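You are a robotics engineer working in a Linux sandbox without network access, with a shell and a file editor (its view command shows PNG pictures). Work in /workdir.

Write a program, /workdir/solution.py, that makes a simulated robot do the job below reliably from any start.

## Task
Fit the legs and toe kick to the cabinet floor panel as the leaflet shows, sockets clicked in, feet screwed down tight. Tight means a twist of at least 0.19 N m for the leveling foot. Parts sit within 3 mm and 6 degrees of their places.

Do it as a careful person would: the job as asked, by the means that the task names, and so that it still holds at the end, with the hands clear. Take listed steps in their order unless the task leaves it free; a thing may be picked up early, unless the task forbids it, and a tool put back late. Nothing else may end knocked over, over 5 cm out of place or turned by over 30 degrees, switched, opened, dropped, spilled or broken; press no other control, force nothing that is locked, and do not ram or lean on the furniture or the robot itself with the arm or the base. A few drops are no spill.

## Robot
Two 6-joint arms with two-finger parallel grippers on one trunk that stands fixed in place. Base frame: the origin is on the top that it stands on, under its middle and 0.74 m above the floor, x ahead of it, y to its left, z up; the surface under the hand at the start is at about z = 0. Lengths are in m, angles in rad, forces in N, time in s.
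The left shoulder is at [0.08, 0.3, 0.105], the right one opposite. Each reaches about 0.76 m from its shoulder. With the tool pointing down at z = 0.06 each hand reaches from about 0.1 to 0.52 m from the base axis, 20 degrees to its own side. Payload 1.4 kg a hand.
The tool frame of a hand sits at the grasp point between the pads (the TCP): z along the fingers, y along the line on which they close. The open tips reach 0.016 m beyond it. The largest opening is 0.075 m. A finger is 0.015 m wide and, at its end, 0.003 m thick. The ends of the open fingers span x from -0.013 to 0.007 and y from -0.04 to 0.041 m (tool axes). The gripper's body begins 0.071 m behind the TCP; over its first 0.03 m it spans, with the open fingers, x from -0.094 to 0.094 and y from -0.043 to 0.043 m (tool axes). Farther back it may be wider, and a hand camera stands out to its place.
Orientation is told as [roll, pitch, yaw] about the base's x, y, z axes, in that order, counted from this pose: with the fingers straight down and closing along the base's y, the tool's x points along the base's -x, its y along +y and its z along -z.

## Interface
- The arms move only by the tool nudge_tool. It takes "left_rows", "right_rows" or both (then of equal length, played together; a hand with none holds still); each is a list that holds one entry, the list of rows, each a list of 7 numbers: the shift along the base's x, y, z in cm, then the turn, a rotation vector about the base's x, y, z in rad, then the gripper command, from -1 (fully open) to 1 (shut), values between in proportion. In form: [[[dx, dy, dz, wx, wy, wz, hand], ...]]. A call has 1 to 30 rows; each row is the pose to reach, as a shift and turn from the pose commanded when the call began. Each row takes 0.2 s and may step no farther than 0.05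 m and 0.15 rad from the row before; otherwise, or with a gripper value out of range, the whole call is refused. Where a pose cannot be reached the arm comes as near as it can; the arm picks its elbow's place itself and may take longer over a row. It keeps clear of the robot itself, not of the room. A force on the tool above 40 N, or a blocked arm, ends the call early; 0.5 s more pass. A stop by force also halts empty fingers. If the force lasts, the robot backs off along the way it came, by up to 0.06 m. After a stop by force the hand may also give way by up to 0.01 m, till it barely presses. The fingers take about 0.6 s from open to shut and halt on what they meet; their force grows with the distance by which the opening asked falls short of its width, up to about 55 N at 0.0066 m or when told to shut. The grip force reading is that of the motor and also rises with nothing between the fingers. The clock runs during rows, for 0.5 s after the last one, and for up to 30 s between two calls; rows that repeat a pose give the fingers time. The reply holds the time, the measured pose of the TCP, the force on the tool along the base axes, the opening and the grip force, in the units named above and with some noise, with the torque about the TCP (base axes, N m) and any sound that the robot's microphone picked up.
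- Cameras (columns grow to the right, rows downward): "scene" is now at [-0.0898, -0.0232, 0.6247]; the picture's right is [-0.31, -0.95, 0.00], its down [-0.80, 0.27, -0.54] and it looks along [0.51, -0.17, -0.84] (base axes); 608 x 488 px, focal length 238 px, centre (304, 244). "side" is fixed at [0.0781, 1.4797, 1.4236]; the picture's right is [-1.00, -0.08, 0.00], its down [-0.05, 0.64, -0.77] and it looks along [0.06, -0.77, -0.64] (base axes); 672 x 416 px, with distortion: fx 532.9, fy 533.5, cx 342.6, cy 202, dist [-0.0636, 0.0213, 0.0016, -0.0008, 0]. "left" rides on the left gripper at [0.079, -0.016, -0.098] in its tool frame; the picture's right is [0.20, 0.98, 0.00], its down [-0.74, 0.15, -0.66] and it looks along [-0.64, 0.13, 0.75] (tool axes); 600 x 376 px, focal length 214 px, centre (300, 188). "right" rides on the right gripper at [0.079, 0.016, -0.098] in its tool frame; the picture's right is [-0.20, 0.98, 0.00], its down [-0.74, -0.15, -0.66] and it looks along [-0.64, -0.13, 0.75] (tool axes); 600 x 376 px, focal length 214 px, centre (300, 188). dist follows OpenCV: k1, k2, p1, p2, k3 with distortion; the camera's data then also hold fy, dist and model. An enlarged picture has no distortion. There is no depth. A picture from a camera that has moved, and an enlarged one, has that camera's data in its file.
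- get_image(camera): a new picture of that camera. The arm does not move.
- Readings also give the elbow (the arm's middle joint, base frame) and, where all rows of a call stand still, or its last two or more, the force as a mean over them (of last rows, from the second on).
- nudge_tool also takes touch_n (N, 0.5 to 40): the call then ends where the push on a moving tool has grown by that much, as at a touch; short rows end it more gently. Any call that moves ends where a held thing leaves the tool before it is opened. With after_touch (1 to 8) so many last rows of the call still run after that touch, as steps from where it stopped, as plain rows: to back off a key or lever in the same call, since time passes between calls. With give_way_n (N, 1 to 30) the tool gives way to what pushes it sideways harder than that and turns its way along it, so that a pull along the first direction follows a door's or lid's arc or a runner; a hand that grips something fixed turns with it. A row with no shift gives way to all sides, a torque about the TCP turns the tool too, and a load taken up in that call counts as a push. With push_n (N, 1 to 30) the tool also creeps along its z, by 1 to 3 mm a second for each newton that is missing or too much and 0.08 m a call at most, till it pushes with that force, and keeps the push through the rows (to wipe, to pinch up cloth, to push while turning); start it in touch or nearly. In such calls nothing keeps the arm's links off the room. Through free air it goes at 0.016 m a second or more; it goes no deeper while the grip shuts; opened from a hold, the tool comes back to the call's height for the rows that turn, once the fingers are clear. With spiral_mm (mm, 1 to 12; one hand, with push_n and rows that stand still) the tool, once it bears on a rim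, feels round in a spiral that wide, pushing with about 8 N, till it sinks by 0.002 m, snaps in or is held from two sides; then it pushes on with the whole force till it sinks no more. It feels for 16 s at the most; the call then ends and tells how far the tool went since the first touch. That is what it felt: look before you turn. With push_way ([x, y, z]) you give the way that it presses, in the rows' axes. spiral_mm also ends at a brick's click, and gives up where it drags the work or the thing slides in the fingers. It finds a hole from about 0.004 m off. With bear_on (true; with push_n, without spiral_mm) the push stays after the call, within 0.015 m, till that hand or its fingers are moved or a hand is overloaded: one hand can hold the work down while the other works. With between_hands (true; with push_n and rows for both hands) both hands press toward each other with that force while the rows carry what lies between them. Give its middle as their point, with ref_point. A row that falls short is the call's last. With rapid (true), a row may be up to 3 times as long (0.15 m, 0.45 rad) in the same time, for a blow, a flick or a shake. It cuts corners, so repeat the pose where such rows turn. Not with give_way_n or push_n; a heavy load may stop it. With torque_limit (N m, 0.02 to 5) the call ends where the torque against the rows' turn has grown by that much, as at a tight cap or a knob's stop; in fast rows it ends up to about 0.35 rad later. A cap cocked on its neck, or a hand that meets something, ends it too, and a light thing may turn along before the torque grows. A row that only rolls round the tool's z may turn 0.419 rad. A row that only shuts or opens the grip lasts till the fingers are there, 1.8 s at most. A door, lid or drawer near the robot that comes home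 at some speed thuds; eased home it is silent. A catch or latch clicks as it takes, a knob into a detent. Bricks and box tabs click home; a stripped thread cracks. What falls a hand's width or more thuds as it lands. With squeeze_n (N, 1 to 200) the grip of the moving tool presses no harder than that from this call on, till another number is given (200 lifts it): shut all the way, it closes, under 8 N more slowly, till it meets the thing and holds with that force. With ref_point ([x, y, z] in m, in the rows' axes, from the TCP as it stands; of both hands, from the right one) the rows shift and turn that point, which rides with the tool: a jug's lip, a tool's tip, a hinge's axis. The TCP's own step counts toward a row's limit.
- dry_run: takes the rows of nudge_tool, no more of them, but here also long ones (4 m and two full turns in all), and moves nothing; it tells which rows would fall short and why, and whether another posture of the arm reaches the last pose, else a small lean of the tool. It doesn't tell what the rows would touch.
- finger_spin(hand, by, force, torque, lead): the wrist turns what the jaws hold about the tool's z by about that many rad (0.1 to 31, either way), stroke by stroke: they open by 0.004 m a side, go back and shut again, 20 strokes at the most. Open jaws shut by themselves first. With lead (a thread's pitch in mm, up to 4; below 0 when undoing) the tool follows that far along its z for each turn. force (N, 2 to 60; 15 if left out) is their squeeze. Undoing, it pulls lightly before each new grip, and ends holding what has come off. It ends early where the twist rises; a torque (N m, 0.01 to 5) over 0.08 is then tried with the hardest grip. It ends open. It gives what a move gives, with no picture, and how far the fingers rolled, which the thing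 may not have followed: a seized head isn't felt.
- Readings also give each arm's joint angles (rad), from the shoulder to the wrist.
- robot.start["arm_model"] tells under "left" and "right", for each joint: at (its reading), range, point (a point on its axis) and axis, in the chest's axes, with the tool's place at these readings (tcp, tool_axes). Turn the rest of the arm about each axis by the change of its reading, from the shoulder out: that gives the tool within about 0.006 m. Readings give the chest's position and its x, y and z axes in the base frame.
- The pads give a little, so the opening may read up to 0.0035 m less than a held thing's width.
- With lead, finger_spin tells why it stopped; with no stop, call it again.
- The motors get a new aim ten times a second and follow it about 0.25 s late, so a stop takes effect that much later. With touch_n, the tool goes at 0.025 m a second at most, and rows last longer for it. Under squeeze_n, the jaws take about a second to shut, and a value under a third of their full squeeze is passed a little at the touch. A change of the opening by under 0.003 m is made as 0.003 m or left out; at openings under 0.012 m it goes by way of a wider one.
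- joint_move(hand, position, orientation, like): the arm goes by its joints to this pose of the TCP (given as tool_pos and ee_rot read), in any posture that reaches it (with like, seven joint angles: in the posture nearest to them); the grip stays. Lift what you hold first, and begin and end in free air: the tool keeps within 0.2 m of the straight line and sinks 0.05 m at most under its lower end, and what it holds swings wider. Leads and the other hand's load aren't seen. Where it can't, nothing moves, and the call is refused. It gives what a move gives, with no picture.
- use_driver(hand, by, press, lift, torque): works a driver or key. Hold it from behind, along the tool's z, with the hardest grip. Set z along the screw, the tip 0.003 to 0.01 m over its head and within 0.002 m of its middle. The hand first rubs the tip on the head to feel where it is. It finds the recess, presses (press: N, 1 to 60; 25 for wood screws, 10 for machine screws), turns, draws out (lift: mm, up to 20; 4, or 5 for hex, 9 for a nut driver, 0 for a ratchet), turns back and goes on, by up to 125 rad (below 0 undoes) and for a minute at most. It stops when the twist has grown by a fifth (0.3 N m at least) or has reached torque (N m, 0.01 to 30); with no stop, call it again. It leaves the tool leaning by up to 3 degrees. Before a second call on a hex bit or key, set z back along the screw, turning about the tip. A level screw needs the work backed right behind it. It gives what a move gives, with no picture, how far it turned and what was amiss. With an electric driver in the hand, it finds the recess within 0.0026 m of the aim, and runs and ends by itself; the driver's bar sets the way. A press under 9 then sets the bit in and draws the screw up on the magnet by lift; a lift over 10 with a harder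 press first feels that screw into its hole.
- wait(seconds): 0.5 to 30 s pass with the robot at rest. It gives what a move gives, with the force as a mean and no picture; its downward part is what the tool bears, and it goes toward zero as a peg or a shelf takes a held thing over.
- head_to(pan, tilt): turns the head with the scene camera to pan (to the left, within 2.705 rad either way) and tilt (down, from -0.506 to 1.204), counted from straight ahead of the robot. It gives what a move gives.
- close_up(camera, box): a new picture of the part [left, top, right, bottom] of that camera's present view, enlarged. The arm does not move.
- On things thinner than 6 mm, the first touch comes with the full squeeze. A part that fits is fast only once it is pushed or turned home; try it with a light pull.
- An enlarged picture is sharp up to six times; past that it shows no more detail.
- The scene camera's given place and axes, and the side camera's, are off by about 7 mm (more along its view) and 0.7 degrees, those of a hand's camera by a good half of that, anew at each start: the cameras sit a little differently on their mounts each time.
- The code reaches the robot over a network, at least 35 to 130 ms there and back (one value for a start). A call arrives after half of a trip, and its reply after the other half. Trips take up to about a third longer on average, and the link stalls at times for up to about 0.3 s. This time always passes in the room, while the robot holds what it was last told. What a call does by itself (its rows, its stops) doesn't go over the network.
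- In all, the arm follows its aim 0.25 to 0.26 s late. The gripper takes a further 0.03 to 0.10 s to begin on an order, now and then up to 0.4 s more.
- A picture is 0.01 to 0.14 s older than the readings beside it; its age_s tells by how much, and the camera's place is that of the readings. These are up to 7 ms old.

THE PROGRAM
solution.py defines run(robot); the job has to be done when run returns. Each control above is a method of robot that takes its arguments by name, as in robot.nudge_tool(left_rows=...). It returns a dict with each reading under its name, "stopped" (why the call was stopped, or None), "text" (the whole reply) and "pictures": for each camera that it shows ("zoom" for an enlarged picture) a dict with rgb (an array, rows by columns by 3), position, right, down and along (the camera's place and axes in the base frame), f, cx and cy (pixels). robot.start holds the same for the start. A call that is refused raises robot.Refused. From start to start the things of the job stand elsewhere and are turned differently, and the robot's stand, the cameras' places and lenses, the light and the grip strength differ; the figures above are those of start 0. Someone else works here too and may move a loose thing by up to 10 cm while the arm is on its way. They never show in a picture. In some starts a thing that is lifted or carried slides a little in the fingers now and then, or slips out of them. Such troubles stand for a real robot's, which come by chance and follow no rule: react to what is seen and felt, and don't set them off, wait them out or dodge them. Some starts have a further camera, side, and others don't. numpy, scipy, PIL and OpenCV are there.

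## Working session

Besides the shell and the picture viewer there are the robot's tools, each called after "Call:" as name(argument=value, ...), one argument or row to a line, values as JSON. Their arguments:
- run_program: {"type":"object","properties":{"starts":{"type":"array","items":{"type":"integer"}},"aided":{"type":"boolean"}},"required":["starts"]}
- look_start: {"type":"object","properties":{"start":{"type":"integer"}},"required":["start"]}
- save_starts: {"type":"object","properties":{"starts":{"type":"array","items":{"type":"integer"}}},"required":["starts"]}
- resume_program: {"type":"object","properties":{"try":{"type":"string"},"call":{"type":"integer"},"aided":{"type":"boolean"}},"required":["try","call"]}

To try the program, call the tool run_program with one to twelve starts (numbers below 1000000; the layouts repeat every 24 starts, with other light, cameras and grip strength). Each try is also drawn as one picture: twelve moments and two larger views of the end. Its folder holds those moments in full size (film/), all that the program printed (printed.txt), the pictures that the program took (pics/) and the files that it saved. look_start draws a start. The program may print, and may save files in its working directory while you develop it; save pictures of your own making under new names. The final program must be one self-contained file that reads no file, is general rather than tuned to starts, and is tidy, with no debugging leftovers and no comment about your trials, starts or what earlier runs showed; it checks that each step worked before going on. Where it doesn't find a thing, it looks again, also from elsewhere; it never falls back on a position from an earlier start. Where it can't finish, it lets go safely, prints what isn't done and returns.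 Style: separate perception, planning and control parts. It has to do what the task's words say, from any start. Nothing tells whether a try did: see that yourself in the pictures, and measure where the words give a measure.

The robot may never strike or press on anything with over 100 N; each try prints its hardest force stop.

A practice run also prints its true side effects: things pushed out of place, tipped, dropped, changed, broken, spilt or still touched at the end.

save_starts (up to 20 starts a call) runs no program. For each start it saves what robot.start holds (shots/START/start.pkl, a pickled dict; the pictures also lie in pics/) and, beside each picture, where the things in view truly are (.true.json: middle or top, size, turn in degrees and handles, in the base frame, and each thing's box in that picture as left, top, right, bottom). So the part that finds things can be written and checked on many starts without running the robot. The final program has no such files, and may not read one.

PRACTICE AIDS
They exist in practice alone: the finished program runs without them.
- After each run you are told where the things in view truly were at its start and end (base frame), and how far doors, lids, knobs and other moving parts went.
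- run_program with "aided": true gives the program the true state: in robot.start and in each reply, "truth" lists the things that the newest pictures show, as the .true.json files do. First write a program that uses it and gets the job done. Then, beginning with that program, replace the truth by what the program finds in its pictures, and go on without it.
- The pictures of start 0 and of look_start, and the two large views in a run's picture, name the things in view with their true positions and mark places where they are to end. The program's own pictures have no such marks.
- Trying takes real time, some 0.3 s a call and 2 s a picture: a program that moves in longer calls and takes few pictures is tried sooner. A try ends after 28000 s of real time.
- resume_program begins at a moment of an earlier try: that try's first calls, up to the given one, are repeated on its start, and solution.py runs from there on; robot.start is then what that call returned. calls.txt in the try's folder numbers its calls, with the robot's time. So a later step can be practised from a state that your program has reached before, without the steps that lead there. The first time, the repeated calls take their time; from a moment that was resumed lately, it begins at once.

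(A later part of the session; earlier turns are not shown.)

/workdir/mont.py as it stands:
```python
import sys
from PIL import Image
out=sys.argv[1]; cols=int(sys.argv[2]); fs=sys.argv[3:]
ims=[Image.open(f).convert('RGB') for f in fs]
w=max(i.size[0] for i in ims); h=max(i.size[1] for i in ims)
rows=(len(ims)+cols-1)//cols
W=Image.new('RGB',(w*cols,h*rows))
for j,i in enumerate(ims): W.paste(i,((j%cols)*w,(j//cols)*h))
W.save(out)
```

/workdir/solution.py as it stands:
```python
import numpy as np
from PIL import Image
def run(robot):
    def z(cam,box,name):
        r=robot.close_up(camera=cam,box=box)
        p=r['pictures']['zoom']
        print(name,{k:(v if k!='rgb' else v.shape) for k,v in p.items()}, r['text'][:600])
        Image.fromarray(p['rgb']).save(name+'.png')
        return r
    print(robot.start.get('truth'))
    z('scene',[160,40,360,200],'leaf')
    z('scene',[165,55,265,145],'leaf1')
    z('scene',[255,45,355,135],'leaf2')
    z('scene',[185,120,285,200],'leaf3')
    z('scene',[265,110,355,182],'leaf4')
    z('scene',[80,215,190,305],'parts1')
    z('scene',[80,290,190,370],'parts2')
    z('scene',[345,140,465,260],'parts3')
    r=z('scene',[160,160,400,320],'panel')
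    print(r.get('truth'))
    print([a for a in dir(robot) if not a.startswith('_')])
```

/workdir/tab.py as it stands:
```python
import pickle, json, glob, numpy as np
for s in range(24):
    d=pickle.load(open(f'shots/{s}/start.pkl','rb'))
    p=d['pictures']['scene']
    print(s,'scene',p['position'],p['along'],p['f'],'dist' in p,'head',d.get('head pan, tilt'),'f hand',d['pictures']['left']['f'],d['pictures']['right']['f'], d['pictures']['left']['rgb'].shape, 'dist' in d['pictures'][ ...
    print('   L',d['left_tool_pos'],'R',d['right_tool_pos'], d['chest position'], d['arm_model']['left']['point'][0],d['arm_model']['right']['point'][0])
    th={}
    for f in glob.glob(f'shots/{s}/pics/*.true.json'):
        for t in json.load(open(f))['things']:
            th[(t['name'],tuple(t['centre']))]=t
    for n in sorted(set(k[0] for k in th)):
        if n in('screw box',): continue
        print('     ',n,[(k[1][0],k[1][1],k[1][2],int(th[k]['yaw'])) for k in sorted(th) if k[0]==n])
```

View /workdir/pics/a.png

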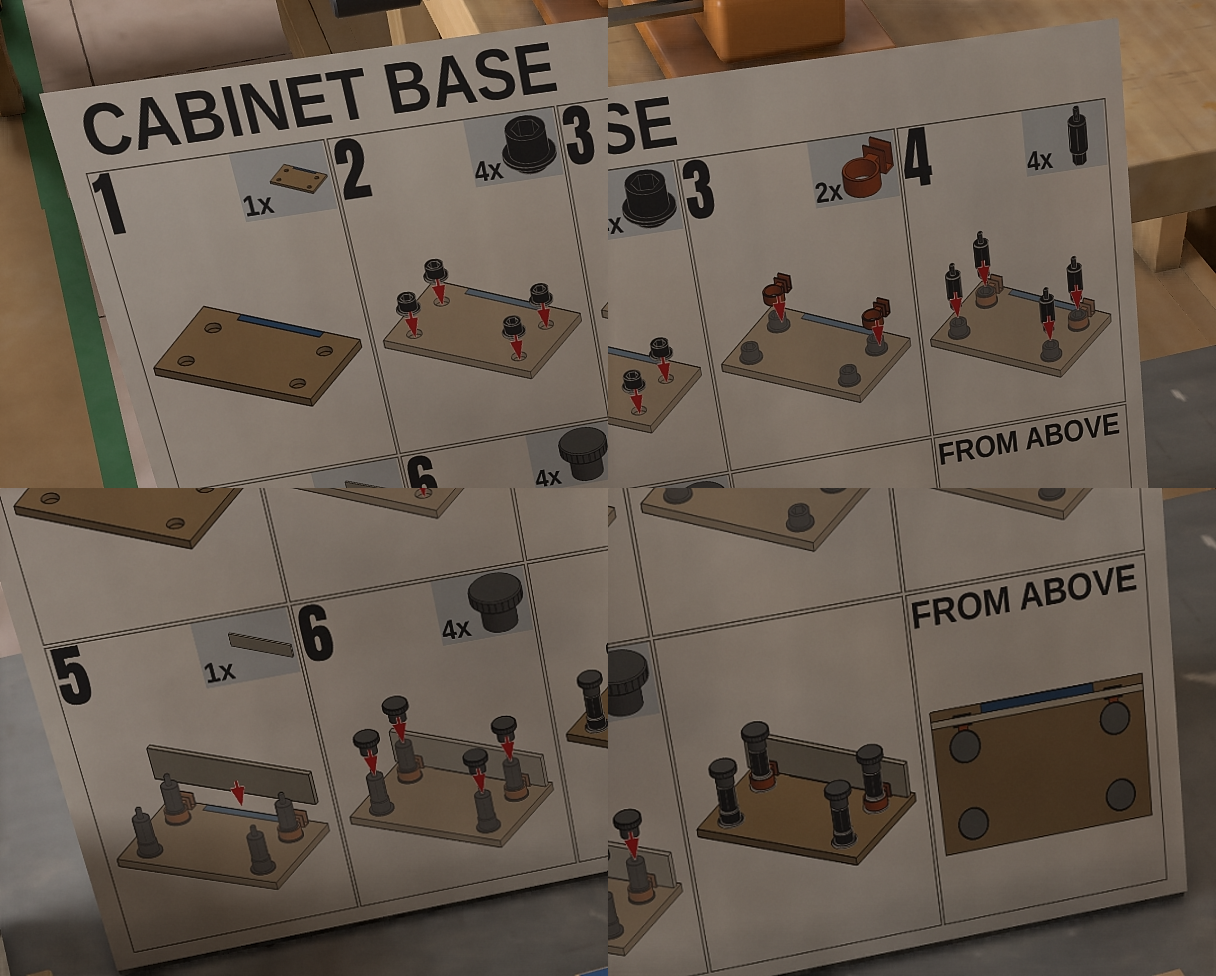

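View /workdir/pics/b.png

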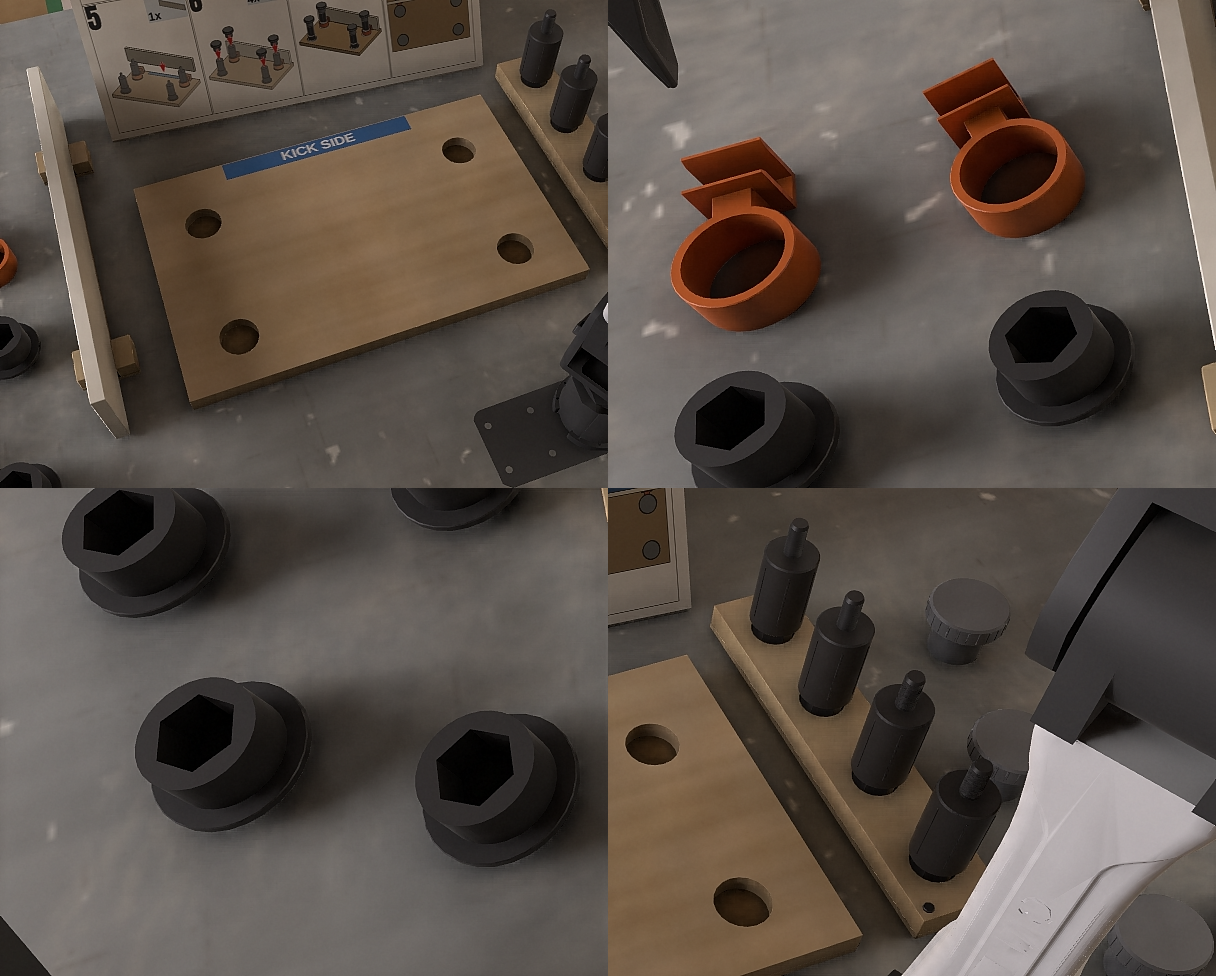

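```bash
cd /workdir; python3 mont.py pics/a.png 2 runs/004_start11/pics/000_*.png; cat shots/11/pics/*.true.json | tr '{' '\n' | grep -E "panel|leaflet"; cat shots/2/pics/*.true.json | tr '{' '\n' | grep -E "panel|leaflet"; cat shots/*/pics/*.true.json | tr '{' '\n' | grep -o '"name": "[^"]*"' | sort | uniq -c
```

```text
"name": "cabinet floor panel", "centre": [0.3, 0.03, 0.009], "size": [0.38, 0.24, 0.018], "yaw": -90.0, "tilt": 0, "foot_top_z": [0.0, 0.018], "box": [0, 0, 229, 108]}]}
"name": "cabinet floor panel", "centre": [0.3, 0.03, 0.009], "size": [0.38, 0.24, 0.018], "yaw": -90.0, "tilt": 0, "foot_top_z": [0.0, 0.018], "box": [427, 0, 600, 118]}]}
"name": "cabinet floor panel", "centre": [0.3, 0.03, 0.009], "size": [0.38, 0.24, 0.018], "yaw": -90.0, "tilt": 0, "foot_top_z": [0.0, 0.018], "box": [235, 219, 380, 302]}]}
"name": "cabinet floor panel", "centre": [0.3, 0.03, 0.009], "size": [0.38, 0.24, 0.018], "yaw": -90.0, "tilt": 0, "foot_top_z": [0.0, 0.018], "box": [262, 153, 350, 250]}]}
"name": "cabinet base leaflet", "centre": [0.557, -0.327, 0.133], "size": [0.42, 0.193, 0.265], "yaw": -92.0, "tilt": 0, "foot_top_z": [0.0, 0.265]}]}
"name": "cabinet base leaflet", "centre": [0.557, -0.327, 0.133], "size": [0.42, 0.193, 0.265], "yaw": -92.0, "tilt": 0, "foot_top_z": [0.0, 0.265], "box": [95, 136, 592, 376]}]}
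"name": "cabinet base leaflet", "centre": [0.557, -0.327, 0.133], "size": [0.42, 0.193, 0.265], "yaw": -92.0, "tilt": 0, "foot_top_z": [0.0, 0.265], "box": [239, 25, 395, 175]}]}
     20 "name": "cabinet base leaflet"
      4 "name": "cabinet floor panel"
    172 "name": "kick board clip"
    344 "name": "leg post"
    344 "name": "leg socket"
    341 "name": "leveling foot"
     62 "name": "screw box"
     86 "name": "toe kick board"
```

View /workdir/pics/a.png

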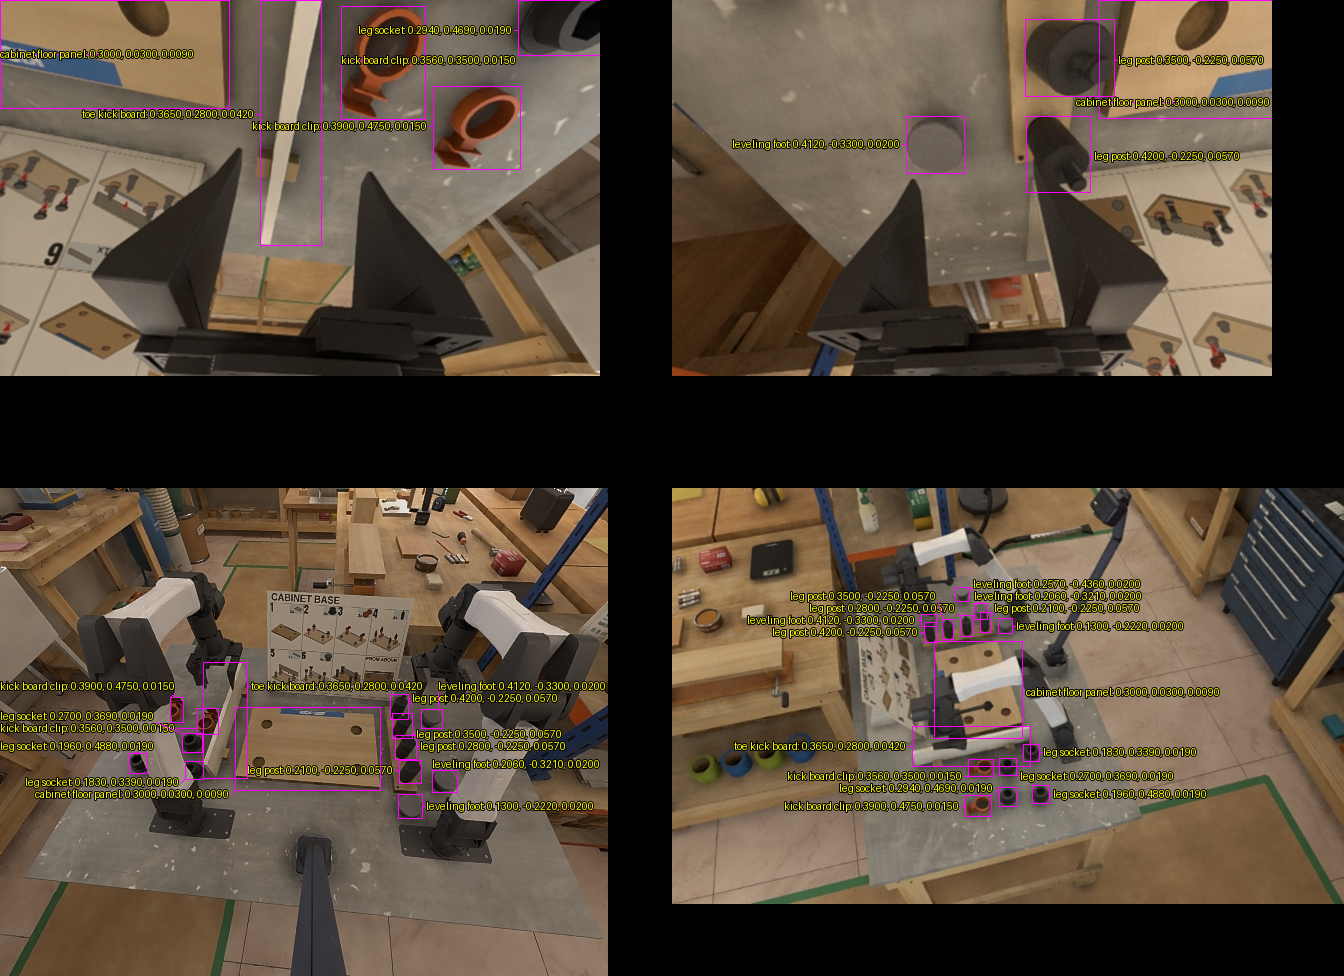

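```bash
mkdir -p /workdir/dev; cd /workdir
cat > dev/kin.py <<'E'
import numpy as np
from scipy.spatial.transform import Rotation as Rot
R0=np.diag([-1.,1.,-1.])
def rotv(v): return Rot.from_rotvec(v).as_matrix()
def logr(R): return Rot.from_matrix(R).as_rotvec()
def rpy2R(e): return Rot.from_euler('xyz',e).as_matrix()@R0
def R2rpy(R): return Rot.from_matrix(R@R0.T).as_euler('xyz')
def T_(R=np.eye(3),p=(0,0,0)):
    T=np.eye(4);T[:3,:3]=R;T[:3,3]=p;return T
J=[0,1,3,4,5,6]
class Kin:
    def __init__(s,m,chest=(0,0,0.105)):
        s.at=np.array(m['at'])[J]; s.rng=np.array(m['range'])[J]
        s.pt=np.array(m['point'])[J]+chest; a=np.array(m['axis'])[J]; s.ax=a/np.linalg.norm(a,axis=1)[:,None]
        u,_,vt=np.linalg.svd(np.array(m['tool_axes']).T)
        s.T0=T_(u@vt,np.array(m['tcp'])+chest)
    def fk(s,q,full=False):
        T=np.eye(4);A=[];P=[]
        for i in range(6):
            A.append(T[:3,:3]@s.ax[i]);P.append(T[:3,:3]@s.pt[i]+T[:3,3])
            R=rotv(s.ax[i]*(q[i]-s.at[i])); T=T@T_(R,s.pt[i]-R@s.pt[i])
        T=T@s.T0
        return (T,np.array(A),np.array(P)) if full else T
    def jac(s,q):
        T,A,P=s.fk(q,True)
        return T,np.vstack([np.cross(A,T[:3,3]-P).T,A.T])
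    def ik(s,G,q=None):
        if q is None:
            d=G[:3,3]-0.15*G[:3,2]-s.pt[0]
            q=np.array([np.arctan2(d[1],d[0])*s.ax[0][2],0.2,1.6,1.2,1.57,0])
        q=np.array(q,float)
        for it in range(60):
            T,Jm=s.jac(q); e=np.r_[G[:3,3]-T[:3,3],0.2*logr(G[:3,:3]@T[:3,:3].T)]
            if np.linalg.norm(e)<1e-5: break
            Jm[3:]*=0.2
            dq=np.linalg.solve(Jm.T@Jm+1e-5*np.eye(6),Jm.T@e)
            dq*=min(1,0.5/np.abs(dq).max())
            q=np.clip(q+dq,s.rng[:,0],s.rng[:,1])
        return q,np.linalg.norm(e)
E
cd dev; python3 -c "
from kin import *; import pickle
np.set_printoptions(precision=4,suppress=True)
d=pickle.load(open('../shots/0/start.pkl','rb'))
for h in ('left','right'):
  k=Kin(d['arm_model'][h])
  T,A,P=k.fk([0,0,np.pi/2,0,np.pi/2,0],True);print(T,A,P)
  for s in range(0,12,3):
    e=pickle.load(open(f'../shots/{s}/start.pkl','rb'))
    T=k.fk(np.array(e[h+'_joint angles'])[J]); print(T[:3,3]-e[h+'_tool_pos'],R2rpy(T[:3,:3])-e[h+'_ee_rot'])
for tilt in (0,10,20,30,45,-10,-20):
  print('tilt',tilt)
  for z in (0.02,0.05,0.1,0.14,0.18,0.22,0.26):
    ok=[r for r in np.arange(0.02,0.75,0.01) if k.ik(T_(rotv([0,-np.radians(tilt),0])@R0,[0.06+r,-0.3,z]),[0,0.2,1.6,1.2,1.57,0])[1]<1e-3]
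    print('  ',z,np.round(ok[:1]+ok[-1:],2))
"

```

```text
[[ 0.      0.0001  1.      0.5652]
 [-0.0001  1.     -0.0001  0.3   ]
 [-1.     -0.0001  0.      0.3851]
 [ 0.      0.      0.      1.    ]] [[ 0.      0.     -1.    ]
 [ 0.0001  1.      0.    ]
 [ 0.0001  1.     -0.    ]
 [ 0.0001  1.      0.    ]
 [-0.0001  0.      1.    ]
 [-1.      0.0001 -0.0001]] [[0.06   0.3    0.0641]
 [0.08   0.3    0.105 ]
 [0.08   0.2999 0.369 ]
 [0.325  0.3    0.429 ]
 [0.399  0.3    0.4685]
 [0.4343 0.2999 0.429 ]]
[-0.0001  0.0001  0.0004] [ 0.0001 -0.0005 -0.    ]
[ 0.     -0.0002 -0.0001] [ 0.0004  0.0005 -0.    ]
[-0.0002 -0.0005  0.    ] [-0.0006  0.0005 -0.    ]
[-0.0002 -0.0002 -0.    ] [ 0.0003  0.0005 -0.001 ]
[[-0.     -0.      1.      0.5654]
 [ 0.0001  1.      0.     -0.3   ]
 [-1.      0.0001 -0.      0.3851]
 [ 0.      0.      0.      1.    ]] [[ 0.      0.      1.    ]
 [-0.      1.      0.    ]
 [-0.      1.     -0.    ]
 [-0.      1.      0.    ]
 [-0.0001 -0.     -1.    ]
 [ 1.     -0.     -0.    ]] [[ 0.06   -0.3     0.0641]
 [ 0.08   -0.2999  0.105 ]
 [ 0.08   -0.3     0.369 ]
 [ 0.325  -0.3     0.4291]
 [ 0.3991 -0.3     0.4686]
 [ 0.4343 -0.3     0.4291]]
[ 0.     -0.     -0.0002] [ 0.0003  0.0003 -0.    ]
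[ 0.0001  0.0004 -0.0003] [ 0.0014 -0.0003 -0.    ]
[ 0.0003 -0.0002 -0.0001] [-0.0001 -0.0001  0.002 ]
[-0.0002 -0.      0.0002] [ 0.0006 -0.0015 -0.0001]
tilt 0
   0.02 [0.02 0.46]
   0.05 [0.02 0.45]
   0.1 [0.04 0.41]
   0.14 [0.09 0.36]
   0.18 [0.21 0.24]
   0.22 []
   0.26 []
tilt 10
   0.02 [0.02 0.51]
   0.05 [0.02 0.49]
   0.1 [0.04 0.47]
   0.14 [0.07 0.44]
   0.18 [0.12 0.39]
   0.22 []
   0.26 []
tilt 20
   0.02 [0.02 0.55]
   0.05 [0.02 0.54]
   0.1 [0.04 0.52]
   0.14 [0.06 0.49]
   0.18 [0.09 0.46]
   0.22 [0.14 0.41]
   0.26 [0.25 0.3 ]
tilt 30
   0.02 [0.05 0.59]
   0.05 [0.03 0.58]
   0.1 [0.04 0.56]
   0.14 [0.05 0.54]
   0.18 [0.07 0.51]
   0.22 [0.1  0.48]
   0.26 [0.14 0.44]
tilt 45
   0.02 [0.13 0.66]
   0.05 [0.11 0.65]
   0.1 [0.07 0.63]
   0.14 [0.04 0.61]
   0.18 [0.05 0.59]
   0.22 [0.06 0.56]
   0.26 [0.08 0.53]
tilt -10
   0.02 [0.02 0.41]
   0.05 [0.02 0.39]
   0.1 [0.04 0.33]
   0.14 [0.13 0.25]
   0.18 []
   0.22 []
   0.26 []
tilt -20
   0.02 [0.02 0.35]
   0.05 [0.02 0.32]
   0.1 [0.04 0.25]
   0.14 []
   0.18 []
   0.22 []
   0.26 []
```

```bash
cd /workdir; cat > dev/logw.py <<'E'
import pickle, time, cv2
class Logged:
    def __init__(s,robot):
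        s.r=robot; s.start=robot.start; s.Refused=robot.Refused; s.n=0
        s.f=open('log.pkl','wb'); s.dump('start',{},robot.start,0)
    def dump(s,name,kw,r,dt):
        d=dict(r); d['pictures']={c:{k:(v if k!='rgb' else cv2.imencode('.png',v)[1]) for k,v in p.items()} for c,p in (r.get('pictures') or {}).items()}
        pickle.dump((s.n,name,kw,d,dt),s.f); s.f.flush()
    def __getattr__(s,name):
        def f(**kw):
            t=time.time(); s.n+=1; r=getattr(s.r,name)(**kw); s.dump(name,kw,r,time.time()-t); s.last=r; return r
        return f
E
cat > dev/e1.py <<'E'
def run(robot):
    robot=Logged(robot); st=robot.start
    K={h:Kin(st['arm_model'][h]) for h in('left','right')}
    S=dict(st)
    def pose(h): return T_(rpy2R(S[h+'_ee_rot']),S[h+'_tool_pos'])
    def qq(h): return np.array(S[h+'_joint angles'])[J]
    def goq(h,q1,g=-1):
        q0=qq(h); T0=K[h].fk(q0)
        for n in range(2,60):
            Ts=[K[h].fk(q0+(q1-q0)*i/n) for i in range(n+1)]
            if all(np.linalg.norm(a[:3,3]-b[:3,3])<0.035 and np.linalg.norm(logr(a[:3,:3]@b[:3,:3].T))<0.13 for a,b in zip(Ts,Ts[1:])): break
        Ts=Ts[1:]+[Ts[-1]]
        while Ts:
            rows=[[*(100*(T[:3,3]-T0[:3,3])),*logr(T[:3,:3]@T0[:3,:3].T),g] for T in Ts[:30]]
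            r=robot.nudge_tool(**{h+'_rows':[np.array(rows).tolist()]}); S.update(r)
            T0=Ts[:30][-1]; Ts=Ts[30:]
        print(h,np.round(qq(h)-q1,3),r['stopped'],list(r['pictures']),S[h+'_contact_force'])
        return r
    def go(h,p,yaw=0,tilt=0,lat=0,g=-1):
        d=np.array(p)-K[h].pt[0]; az=np.arctan2(d[1],d[0])
        R=rotv([0,0,az])@rotv([0,-np.radians(tilt),0])@rotv([np.radians(lat),0,0])@rotv([0,0,np.radians(yaw)])@R0
        q,e=K[h].ik(T_(R,p),qq(h))
        if e>1e-3: print('unreach',p,yaw,tilt,lat,e); return
        return goq(h,q,g)
    r=go('right',[0.17,-0.53,0.2],0,20); print(r['text'])
    go('right',[0.3,-0.3,0.2],0,20)
    r=robot.get_image(camera='right'); print(r['text'], list(r))
    for a in [([.28,-.2,.18],0,10,0),([.28,-.2,.12],0,0,0),([.28,-.2,.12],45,0,0),([.28,-.2,.12],90,0,0),([.28,-.2,.12],0,0,0),([.28,-.2,.12],-45,0,0),([.28,-.2,.12],-90,0,0),
              ([.28,-.2,.22],-90,10,45),([.28,-.25,.22],90,10,-45),
              ([.23,-.31,.12],0,0,0),([.23,-.31,.06],0,0,0),([.23,-.31,.12],0,0,0),([.35,-.31,.12],0,0,0),([.35,-.31,.06],0,0,0),([.35,-.31,.12],0,20,0),([.35,-.31,.12],60,0,0),
              ([.35,-.03,.10],0,0,0),([.35,-.03,.06],0,0,0),([.35,-.03,.10],-45,0,0),([.35,-.03,.15],0,20,0),([.35,-.03,.15],-45,15,15),([.35,-.03,.15],45,15,-15),
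              ([.23,-.03,.12],0,0,0),([.23,-.03,.06],0,0,0),([.23,-.03,.12],-60,0,0),([.28,-.2,.12],0,0,0)]:
        if go('right',*a): robot.get_image(camera='right')
    robot.close_up(camera='right',box=[200,60,400,185])
    go('right',[.28,-.2,.12],0,0,0,g=1); robot.get_image(camera='right')
    go('right',[.28,-.2,.12],0,0,0,g=0); robot.get_image(camera='right')
    go('right',[0.3,-0.3,0.2],0,20)
    go('right',[0.17,-0.53,0.2],0,20)
    go('left',[0.35,0.25,0.2],0,20)
    for a in [([.3,0.05,.2],0,20,0),([.23,-.03,.13],0,5,0),([.35,-.03,.13],0,15,0),([.3,-.05,.13],60,15,0),([.3,-.05,.13],-40,15,0),([.3,-.15,.13],0,35,0),([.35,-.17,.1],0,45,0)]:
        if go('left',*a): robot.get_image(camera='left')
    go('left',[.3,-.15,.13],0,35,0,g=1); robot.get_image(camera='left')
    go('left',[.3,-.15,.13],0,35,0,g=0); robot.get_image(camera='left')
E
cat dev/kin.py dev/logw.py dev/e1.py > solution.py
```

```text
(no output)
```

Call:
run_program(
  starts=[1,3,7],
  aided=true,
)

```text
start 1: the program ran to its end; ended at 81 s after 77 calls; force stops 0; side effects: none; picture: runs/005_start1/film.png
truly, at the start (base frame, m): leg post middle [0.21, -0.425, 0.057], turned -90.0 degrees; leg post middle [0.28, -0.425, 0.057], turned -90.0 degrees; leg post middle [0.35, -0.425, 0.057], turned -90.0 degrees; leg post middle [0.42, -0.425, 0.057], turned -90.0 degrees; kick board clip middle [0.399, 0.171, 0.015], turned -74.0 degrees; kick board clip middle [0.392, 0.279, 0.015], turned -89.0 degrees; toe kick board middle [0.365, 0.08, 0.042], turned 0.0 degrees; leg socket middle [0.149, 0.159, 0.019], turned -90.0 degrees; leveling foot middle [0.113, -0.508, 0.02], turned -76.0 degrees; leg socket middle [0.195, 0.249, 0.019], turned -96.0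 degrees; leveling foot middle [0.109, -0.594, 0.02], turned -56.0 degrees; leg socket middle [0.285, 0.158, 0.019], turned -79.0 degrees; leveling foot middle [0.378, -0.549, 0.02], turned -77.0 degrees; leg socket middle [0.289, 0.273, 0.019], turned -31.0 degrees; leveling foot middle [0.264, -0.51, 0.02], turned -72.0 degrees; screw box middle [0.358, -0.891, 0.238], turned -86.0 degrees
truly, at the end (base frame, m): leg post middle [0.21, -0.425, 0.057], turned -90.0 degrees; leg post middle [0.28, -0.425, 0.057], turned -90.0 degrees; leg post middle [0.35, -0.425, 0.057], turned -90.0 degrees; leg post middle [0.42, -0.425, 0.057], turned -90.0 degrees; kick board clip middle [0.399, 0.171, 0.015], turned -74.0 degrees; kick board clip middle [0.392, 0.279, 0.015], turned -89.0 degrees; toe kick board middle [0.365, 0.08, 0.042], turned 0.0 degrees; leg socket middle [0.149, 0.159, 0.019], turned -90.0 degrees; leveling foot middle [0.113, -0.508, 0.02], turned -76.0 degrees; leg socket middle [0.195, 0.249, 0.019], turned -96.0 degrees; leveling foot middle [0.109, -0.594, 0.02], turned -56.0 degrees; leg socket middle [0.285, 0.158, 0.019], turned -79.0 degrees; leveling foot middle [0.378, -0.549, 0.02], turned -77.0 degrees; leg socket middle [0.289, 0.273, 0.019], turned -31.0 degrees; leveling foot middle [0.264, -0.51, 0.02], turned -72.0 degrees; cabinet floor panel middle [0.3, -0.17, 0.009], turned -90.0 degrees
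07  0.016 -0.016 -0.008  0.007  0.009] None [] [6.2, 1.5, 3.6]
unreach [0.28, -0.2, 0.22] -90 10 45 0.06062785618192248
unreach [0.28, -0.25, 0.22] 90 10 -45 0.06760527214377256
right [-0.004 -0.008  0.004 -0.012  0.014  0.005] None [] [3.2, 0.5, 2.2]
right [-0.002 -0.015 -0.002  0.022  0.003 -0.002] None [] [0.0, 0.7, 2.5]
right [-0.002  0.012  0.023 -0.019 -0.004 -0.003] None [] [0.9, 0.7, -2.1]
right [-0.004 -0.017  0.     0.014 -0.002 -0.002] None [] [-4.7, -1.0, -2.2]
right [-0.001 -0.001 -0.024  0.008 -0.002 -0.   ] None [] [1.0, -0.2, 1.6]
right [ 0.001  0.021  0.006 -0.005  0.     0.003] None [] [1.7, -0.2, 0.1]
right [-0.005 -0.018  0.014 -0.01  -0.009  0.001] None [] [-4.7, -1.2, -2.4]
right [-0.003 -0.001 -0.011  0.005 -0.016 -0.019] None [] [-4.6, -4.8, -2.5]
right [-0.001 -0.001 -0.013  0.009  0.002  0.003] None [] [1.1, 0.9, 1.5]
right [ 0.002  0.029  0.02  -0.018 -0.002 -0.008] None [] [2.2, 3.2, -0.2]
right [-0.015  0.013 -0.04   0.036 -0.016  0.01 ] None [] [4.5, 2.8, 2.6]
right [ 0.015 -0.029  0.016 -0.019  0.023 -0.003] None [] [-6.2, -3.0, -3.7]
right [-0.002  0.004 -0.013  0.006 -0.002  0.029] None [] [-1.3, -3.0, -1.0]
right [-0.005  0.035 -0.025  0.005  0.005 -0.023] None [] [3.1, 3.6, 0.2]
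right [-0.002 -0.002  0.007  0.01  -0.002 -0.003] None [] [4.0, 4.0, 0.8]
right [ 0.018 -0.005  0.01  -0.008  0.007  0.01 ] None [] [2.9, 3.4, 0.2]
right [-0.005  0.008 -0.025  0.015  0.002  0.009] None [] [-0.1, 1.5, 0.6]
right [-0.003 -0.     0.003  0.007  0.    -0.   ] None [] [3.9, 1.6, 2.6]
right [-0.003 -0.002  0.003  0.007 -0.002 -0.003] None [] [0.8, 0.6, -0.1]
right [ 0.009 -0.001  0.018 -0.023  0.003  0.007] None [] [1.0, 1.0, -2.0]
right [-0.009 -0.017  0.004  0.001 -0.005 -0.005] None [] [-0.4, 3.4, -2.8]
left [-0.007  0.011 -0.008  0.008 -0.012  0.002] None [] [2.4, -0.5, 1.9]
left [ 0.002 -0.024  0.026 -0.012  0.002 -0.002] None [] [-2.0, 2.1, -2.0]
left [-0.002 -0.003 -0.005 -0.005  0.005 -0.003] None [] [-0.7, 2.2, -2.2]
left [ 0.003 -0.004 -0.002  0.02   0.005 -0.   ] None [] [-4.7, 5.6, -2.5]
left [-0.002  0.039 -0.025  0.007  0.011 -0.01 ] None [] [4.5, -4.3, 2.7]
left [-0.005  0.017 -0.059  0.041 -0.029  0.014] None [] [-1.5, 3.1, -2.0]
left [-0.004 -0.006 -0.018  0.023 -0.009 -0.016] None [] [0.0, 0.6, 1.8]
left [ 0.005  0.002 -0.005  0.006 -0.004 -0.003] None [] [1.8, -3.1, 2.7]
left [-0.004  0.027  0.031 -0.033  0.002 -0.   ] None [] [-3.1, 5.5, -4.9]
left [-0.002  0.007 -0.014  0.013  0.     0.002] None [] [0.9, 0.4, -2.1]

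start 3: the program ran to its end; ended at 81 s after 77 calls; force stops 0; side effects: none; picture: runs/005_start3/film.png
truly, at the start (base frame, m): leg post middle [0.21, -0.425, 0.057], turned -90.0 degrees; leg post middle [0.28, -0.425, 0.057], turned -90.0 degrees; leg post middle [0.35, -0.425, 0.057], turned -90.0 degrees; leg post middle [0.42, -0.425, 0.057], turned -90.0 degrees; kick board clip middle [0.383, 0.155, 0.015], turned -98.0 degrees; kick board clip middle [0.486, 0.231, 0.015], turned -94.0 degrees; toe kick board middle [0.365, 0.08, 0.042], turned 0.0 degrees; leg socket middle [0.122, 0.125, 0.019], turned -91.0 degrees; leveling foot middle [0.106, -0.465, 0.02], turned -71.0 degrees; leg socket middle [0.135, 0.214, 0.019], turned -70.0 degrees; leveling foot middle [0.192, -0.537, 0.02], turned -100.0 degrees; leg socket middle [0.263, 0.159, 0.019], turned -62.0 degrees; leveling foot middle [0.298, -0.516, 0.02], turned -79.0 degrees; leg socket middle [0.291, 0.249, 0.019], turned -32.0 degrees; leveling foot middle [0.29, -0.605, 0.02], turned -83.0 degrees; screw box middle [0.358, -0.891, 0.238], turned -86.0 degrees
truly, at the end (base frame, m): leg post middle [0.21, -0.425, 0.057], turned -90.0 degrees; leg post middle [0.28, -0.425, 0.057], turned -90.0 degrees; leg post middle [0.35, -0.425, 0.057], turned -90.0 degrees; leg post middle [0.42, -0.425, 0.057], turned -90.0 degrees; kick board clip middle [0.383, 0.155, 0.015], turned -98.0 degrees; kick board clip middle [0.486, 0.231, 0.015], turned -94.0 degrees; toe kick board middle [0.365, 0.08, 0.042], turned 0.0 degrees; leg socket middle [0.122, 0.125, 0.019], turned -91.0 degrees; leveling foot middle [0.106, -0.465, 0.02], turned -71.0 degrees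; leg socket middle [0.135, 0.214, 0.019], turned -70.0 degrees; leveling foot middle [0.192, -0.537, 0.02], turned -100.0 degrees; leg socket middle [0.263, 0.159, 0.019], turned -62.0 degrees; leveling foot middle [0.298, -0.516, 0.02], turned -79.0 degrees; leg socket middle [0.291, 0.249, 0.019], turned -32.0 degrees; leveling foot middle [0.29, -0.605, 0.02], turned -83.0 degrees; cabinet floor panel middle [0.3, -0.17, 0.009], turned -90.0 degrees
  0.007 -0.009 -0.006  0.003  0.007] None [] [3.3, 1.9, 1.7]
unreach [0.28, -0.2, 0.22] -90 10 45 0.06065312506345656
unreach [0.28, -0.25, 0.22] 90 10 -45 0.06768578513293003
right [-0.009 -0.002 -0.003 -0.009  0.007  0.005] None [] [4.8, 1.6, 0.8]
right [-0.007 -0.018  0.005  0.013  0.003 -0.   ] None [] [0.3, 0.3, 2.0]
right [-0.     0.008  0.026 -0.012  0.003 -0.003] None [] [0.1, -1.4, -3.4]
right [-0.001 -0.017 -0.002  0.012  0.    -0.003] None [] [-5.6, -0.5, -2.9]
right [ 0.001  0.001 -0.02   0.002  0.    -0.003] None [] [1.2, -0.6, 2.7]
right [-0.001  0.017  0.004  0.    -0.002 -0.003] None [] [2.6, -0.2, 0.1]
right [-0.005 -0.011  0.007 -0.002 -0.009  0.011] None [] [-5.0, -1.2, -2.2]
right [-0.005 -0.002 -0.008 -0.002 -0.014 -0.021] None [] [-4.4, -5.3, -2.9]
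right [ 0.     0.006 -0.021  0.018 -0.005 -0.   ] None [] [1.5, 0.5, 2.4]
right [ 0.007  0.03   0.003 -0.004 -0.004 -0.004] None [] [8.0, 5.5, 0.9]
right [-0.017  0.002 -0.016  0.013 -0.011  0.017] None [] [4.4, 3.7, 2.2]
right [ 0.013 -0.021  0.006 -0.006  0.021 -0.013] None [] [-6.2, -1.9, -2.6]
right [-0.007  0.011 -0.024  0.015 -0.008  0.022] None [] [-2.0, -4.6, -3.0]
right [-0.004  0.029 -0.018 -0.002  0.012 -0.019] None [] [3.7, 4.6, 0.9]
right [ 0.    -0.002  0.002  0.013 -0.002 -0.005] None [] [2.6, 3.4, 1.0]
right [ 0.015 -0.001  0.022 -0.015  0.     0.008] None [] [0.3, 1.5, -2.2]
right [-0.008  0.005 -0.035  0.015 -0.002  0.014] None [] [3.6, 2.5, 2.3]
right [-0.006 -0.006  0.006  0.01  -0.002 -0.007] None [] [4.0, 2.5, 1.8]
right [-0.003 -0.004  0.005  0.005 -0.002 -0.005] None [] [0.2, -0.2, 0.5]
right [ 0.007  0.002  0.014 -0.016  0.     0.007] None [] [-0.9, 2.9, -4.7]
right [ 0.001 -0.022  0.016  0.003  0.002 -0.   ] None [] [0.4, 4.7, -5.3]
left [-0.003  0.015 -0.015  0.014 -0.007  0.005] None [] [3.4, -1.0, 3.0]
left [-0.001 -0.038  0.048 -0.02  -0.002 -0.005] None [] [-3.6, 3.9, -4.1]
left [-0.001  0.006 -0.026  0.     0.007 -0.003] None [] [-3.5, 6.4, -2.5]
left [ 0.003  0.006 -0.017  0.034  0.007  0.   ] None [] [-5.4, 5.6, -2.9]
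left [-0.001  0.023  0.    -0.015  0.013 -0.003] None [] [5.3, -5.7, 2.9]
left [-0.005  0.006 -0.046  0.035 -0.024  0.011] None [] [-3.4, 5.6, -2.8]
left [-0.004  0.003 -0.036  0.034 -0.007 -0.024] None [] [0.6, -0.6, 2.3]
left [ 0.008  0.002 -0.002 -0.001 -0.002  0.002] None [] [0.0, -0.4, 2.3]
left [-0.006  0.022  0.037 -0.033  0.002  0.003] None [] [1.5, -1.5, -0.8]
left [-0.002  0.01  -0.008  0.008  0.     0.003] None [] [-0.4, 0.8, -2.7]

start 7: the program ran to its end; ended at 85 s after 77 calls; force stops 0; side effects: none; picture: runs/005_start7/film.png
truly, at the start (base frame, m): leg post middle [0.21, -0.425, 0.057], turned -90.0 degrees; leg post middle [0.28, -0.425, 0.057], turned -90.0 degrees; leg post middle [0.35, -0.425, 0.057], turned -90.0 degrees; leg post middle [0.42, -0.425, 0.057], turned -90.0 degrees; kick board clip middle [0.417, 0.158, 0.015], turned -105.0 degrees; kick board clip middle [0.392, 0.277, 0.015], turned -66.0 degrees; toe kick board middle [0.365, 0.08, 0.042], turned 0.0 degrees; leg socket middle [0.142, 0.145, 0.019], turned -81.0 degrees; leveling foot middle [0.084, -0.439, 0.02], turned -98.0 degrees; leg socket middle [0.146, 0.232, 0.019], turned -89.0 degrees; leveling foot middle [0.158, -0.538, 0.02], turned -62.0 degrees; leg socket middle [0.271, 0.161, 0.019], turned -96.0 degrees; leveling foot middle [0.334, -0.511, 0.02], turned -86.0 degrees; leg socket middle [0.24, 0.274, 0.019], turned -34.0 degrees; leveling foot middle [0.254, -0.642, 0.02], turned -35.0 degrees; screw box middle [0.358, -0.891, 0.238], turned -86.0 degrees
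truly, at the end (base frame, m): leg post middle [0.21, -0.425, 0.057], turned -90.0 degrees; leg post middle [0.28, -0.425, 0.057], turned -90.0 degrees; leg post middle [0.35, -0.425, 0.057], turned -90.0 degrees; leg post middle [0.42, -0.425, 0.057], turned -90.0 degrees; kick board clip middle [0.417, 0.158, 0.015], turned -105.0 degrees; kick board clip middle [0.392, 0.277, 0.015], turned -66.0 degrees; toe kick board middle [0.365, 0.08, 0.042], turned 0.0 degrees; leg socket middle [0.142, 0.145, 0.019], turned -81.0 degrees; leveling foot middle [0.084, -0.439, 0.02], turned -98.0 degrees; leg socket middle [0.146, 0.232, 0.019], turned -89.0 degrees; leveling foot middle [0.158, -0.538, 0.02], turned -62.0 degrees; leg socket middle [0.271, 0.161, 0.019], turned -96.0 degrees; leveling foot middle [0.334, -0.511, 0.02], turned -86.0 degrees; leg socket middle [0.24, 0.274, 0.019], turned -34.0 degrees; leveling foot middle [0.254, -0.642, 0.02], turned -35.0 degrees; cabinet floor panel middle [0.3, -0.17, 0.009], turned -90.0 degrees
  0.006 -0.011 -0.006  0.002  0.003] None [] [4.3, 0.9, 0.7]
unreach [0.28, -0.2, 0.22] -90 10 45 0.060660521186599675
unreach [0.28, -0.25, 0.22] 90 10 -45 0.0675012549611704
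right [-0.002 -0.016  0.006 -0.012  0.009  0.01 ] None [] [2.8, 1.6, 1.3]
right [-0.006 -0.008 -0.004  0.026  0.003 -0.003] None [] [0.5, 1.1, 1.8]
right [-0.002  0.01   0.025 -0.022  0.002 -0.007] None [] [0.4, -0.2, -2.2]
right [-0.005 -0.017  0.006  0.001  0.    -0.009] None [] [-4.1, 0.2, -1.7]
right [ 0.002  0.006 -0.023  0.013  0.     0.005] None [] [1.9, -0.8, 1.4]
right [ 0.005  0.016 -0.001  0.     0.     0.007] None [] [3.3, -0.1, 1.9]
right [-0.005 -0.014  0.008 -0.002 -0.009  0.004] None [] [-3.6, -2.1, -2.9]
right [-0.001 -0.005  0.005 -0.01  -0.014 -0.019] None [] [-4.1, -5.4, -1.8]
right [-0.001  0.    -0.024  0.025 -0.007  0.   ] None [] [1.4, 0.1, 2.1]
right [ 0.     0.031  0.014 -0.018 -0.002 -0.007] None [] [0.3, 0.3, -0.8]
right [-0.015  0.009 -0.037  0.036 -0.012  0.01 ] None [] [4.6, 2.5, 2.4]
right [ 0.011 -0.024  0.01  -0.019  0.023 -0.006] None [] [-4.0, -0.8, -1.4]
right [-0.001  0.004 -0.007  0.008 -0.002  0.031] None [] [-2.3, -4.4, -1.7]
right [-0.002  0.027 -0.018  0.007  0.019 -0.019] None [] [3.0, 3.9, 1.2]
right [ 0.    -0.002 -0.004  0.017 -0.005 -0.002] None [] [4.4, 7.3, 1.5]
right [ 0.018 -0.001  0.025 -0.028  0.     0.008] None [] [-0.4, -0.1, -3.1]
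right [-0.01   0.006 -0.021  0.005  0.002  0.009] None [] [3.2, 2.3, 2.3]
right [-0.005 -0.001 -0.004  0.005  0.    -0.002] None [] [2.9, -0.2, 1.8]
right [-0.005 -0.003 -0.001  0.005  0.    -0.002] None [] [3.9, -0.4, 1.2]
right [ 0.016 -0.012  0.023 -0.009  0.003  0.005] None [] [0.3, 1.4, -2.3]
right [-0.006 -0.007 -0.005  0.013  0.002 -0.003] None [] [0.7, 4.2, -3.2]
left [-0.007  0.008 -0.005  0.012 -0.007  0.012] None [] [2.5, -1.2, 1.8]
left [-0.001 -0.024  0.02  -0.015 -0.005 -0.007] None [] [-4.8, 5.7, -6.3]
left [-0.001 -0.005  0.01  -0.016 -0.002 -0.009] None [] [-1.8, 6.7, -4.1]
left [ 0.009  0.021 -0.037  0.034  0.01  -0.009] None [] [-4.4, 5.7, -3.4]
left [-0.009  0.025 -0.014  0.011  0.013 -0.   ] None [] [4.2, -5.3, 0.6]
left [-0.008  0.015 -0.055  0.045 -0.026  0.011] None [] [-5.1, 10.0, -6.0]
left [-0.002  0.    -0.019  0.025  0.    -0.021] None [] [0.3, 3.1, 0.6]
left [ 0.013  0.002 -0.012  0.001  0.009  0.002] None [] [0.9, -1.4, 2.2]
left [-0.009  0.027  0.027 -0.027 -0.002  0.005] None [] [3.8, -6.1, 0.2]
left [-0.001  0.001 -0.001  0.006 -0.002  0.005] None [] [1.0, 1.2, -2.0]
```

```bash
cd /workdir; ls runs
```

```text
003_start1
004_start11
005_start1
005_start3
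005_start7
```

```bash
cd /workdir
cat > dev/ld.py <<'E'
import pickle, cv2, numpy as np, glob
np.set_printoptions(precision=4,suppress=True,linewidth=160)
def load(run,decode=True):
    out=[]; f=open(glob.glob(f'/workdir/runs/{run}/log.pkl')[0],'rb')
    while True:
        try: e=pickle.load(f)
        except Exception: break
        if decode:
            for p in e[3]['pictures'].values(): p['rgb']=cv2.imdecode(p['rgb'],1)
        out.append(e)
    return out
def mont(ims,cols,out='/workdir/pics/a.png',scale=1,labels=None):
    ims=[cv2.resize(i,None,fx=scale,fy=scale,interpolation=cv2.INTER_AREA if scale<1 else cv2.INTER_CUBIC) for i in ims]
    ims=[i if i.ndim==3 else np.dstack([i]*3) for i in ims]
    h=max(i.shape[0] for i in ims); w=max(i.shape[1] for i in ims)
    W=np.zeros((h*((len(ims)+cols-1)//cols),w*cols,3),np.uint8)
    for j,i in enumerate(ims):
        W[j//cols*h:j//cols*h+i.shape[0],j%cols*w:j%cols*w+i.shape[1]]=i
        if labels: cv2.putText(W,str(labels[j]),(j%cols*w+3,j//cols*h+14),0,0.5,(255,255,0),1)
    cv2.imwrite(out,W[...,::-1])
E
head -c 1500 runs/005_start1/printed.txt; cd dev; python3 -c "
from ld import *
L=load('005_start1')
print([(e[1][:3],round(e[4],2)) for e in L[:12]])
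P=[(e[0],list(e[3]['pictures'].values())[0]['rgb']) for e in L[1:] if e[3]['pictures']]
sel=[P[i] for i in (0,2,4,7,9,15,18,25,26,27,28,35)]
mont([s[1] for s in sel],3,labels=[s[0] for s in sel])"
```

```text
right [ 0.003  0.011  0.013  0.006  0.01  -0.01 ] None [] [1.9, 0.7, -2.2]
t: 2.8
left_tool_pos: [0.3983, 0.294, 0.1254]
left_ee_rot: [-0.014, 0.007, 0.002]
left_contact_force: [0.0, -0.2, -0.4]
left_ft_torque: [0.02, 0.01, 0.01]
left_width: 0.0751
left_gripper_force: 0.1
left_joint angles: [0.009, 0.442, 0.0, 1.285, 1.424, 1.557, 0.01]
left_elbow: [0.1926, 0.2988, 0.344]
right_tool_pos: [0.1675, -0.5285, 0.1938]
right_ee_rot: [-0.014, -0.319, -1.11]
right_contact_force: [1.9, 0.7, -2.2]
right_ft_torque: [0.01, 0.1, 0.0]
right_width: 0.0751
right_gripper_force: 0.0
right_joint angles: [-1.122, -0.166, 0.0, 1.695, 1.293, 1.581, -0.01]
right_elbow: [0.0499, -0.2791, 0.365]
right joints allow a turn about the tool's z of: [2.094, -2.094]
chest position: [-0.0, -0.0001, 0.1051]
chest axes: [[1.0, 0.0, 0.0], [0.0, 1.0, 0.0], [0.0, 0.0, 1.0]]
head pan, tilt: [-0.375, 0.995]
right [-0.024 -0.003 -0.021 -0.013 -0.035 -0.019] None [] [2.5, -0.9, 2.3]
taken ['stopped', 'text', 'taken', 'truth', 'pictures']
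right [ 0.013 -0.013  0.017  0.001  0.01   0.016] None [] [-2.7, -3.6, -3.1]
right [ 0.009 -0.004 -0.016  0.017  0.014  0.016] None [] [-0.7, 1.5, 1.7]
right [-0.009  0.022  0.001 -0.003  0.007  0.004] None [] [2.0, 1.3, 0.2]
right [-0.007  0.008 -0.009 -0.011 -0.005 -0.007] None [] [6.0, 3.5, 2.0]
right [ 0.006 -0.037  0.038 -0.    -0.011 -0.017] None [] [-2.7, -0.7, -0.7]
right [ 0.003  0.012 -0.009  0.001 -0.005  0.003] None [] [-0.6, 0.7, -0.2]
right [ 0.007  0.016 -0.016 -0.008 [('sta', 0), ('nud', 2.03), ('nud', 1.68), ('get', 0.67), ('nud', 1.12), ('get', 0.53), ('nud', 0.8), ('get', 0.48), ('nud', 1.5), ('get', 0.57), ('nud', 1.56), ('get', 0.59)]
```

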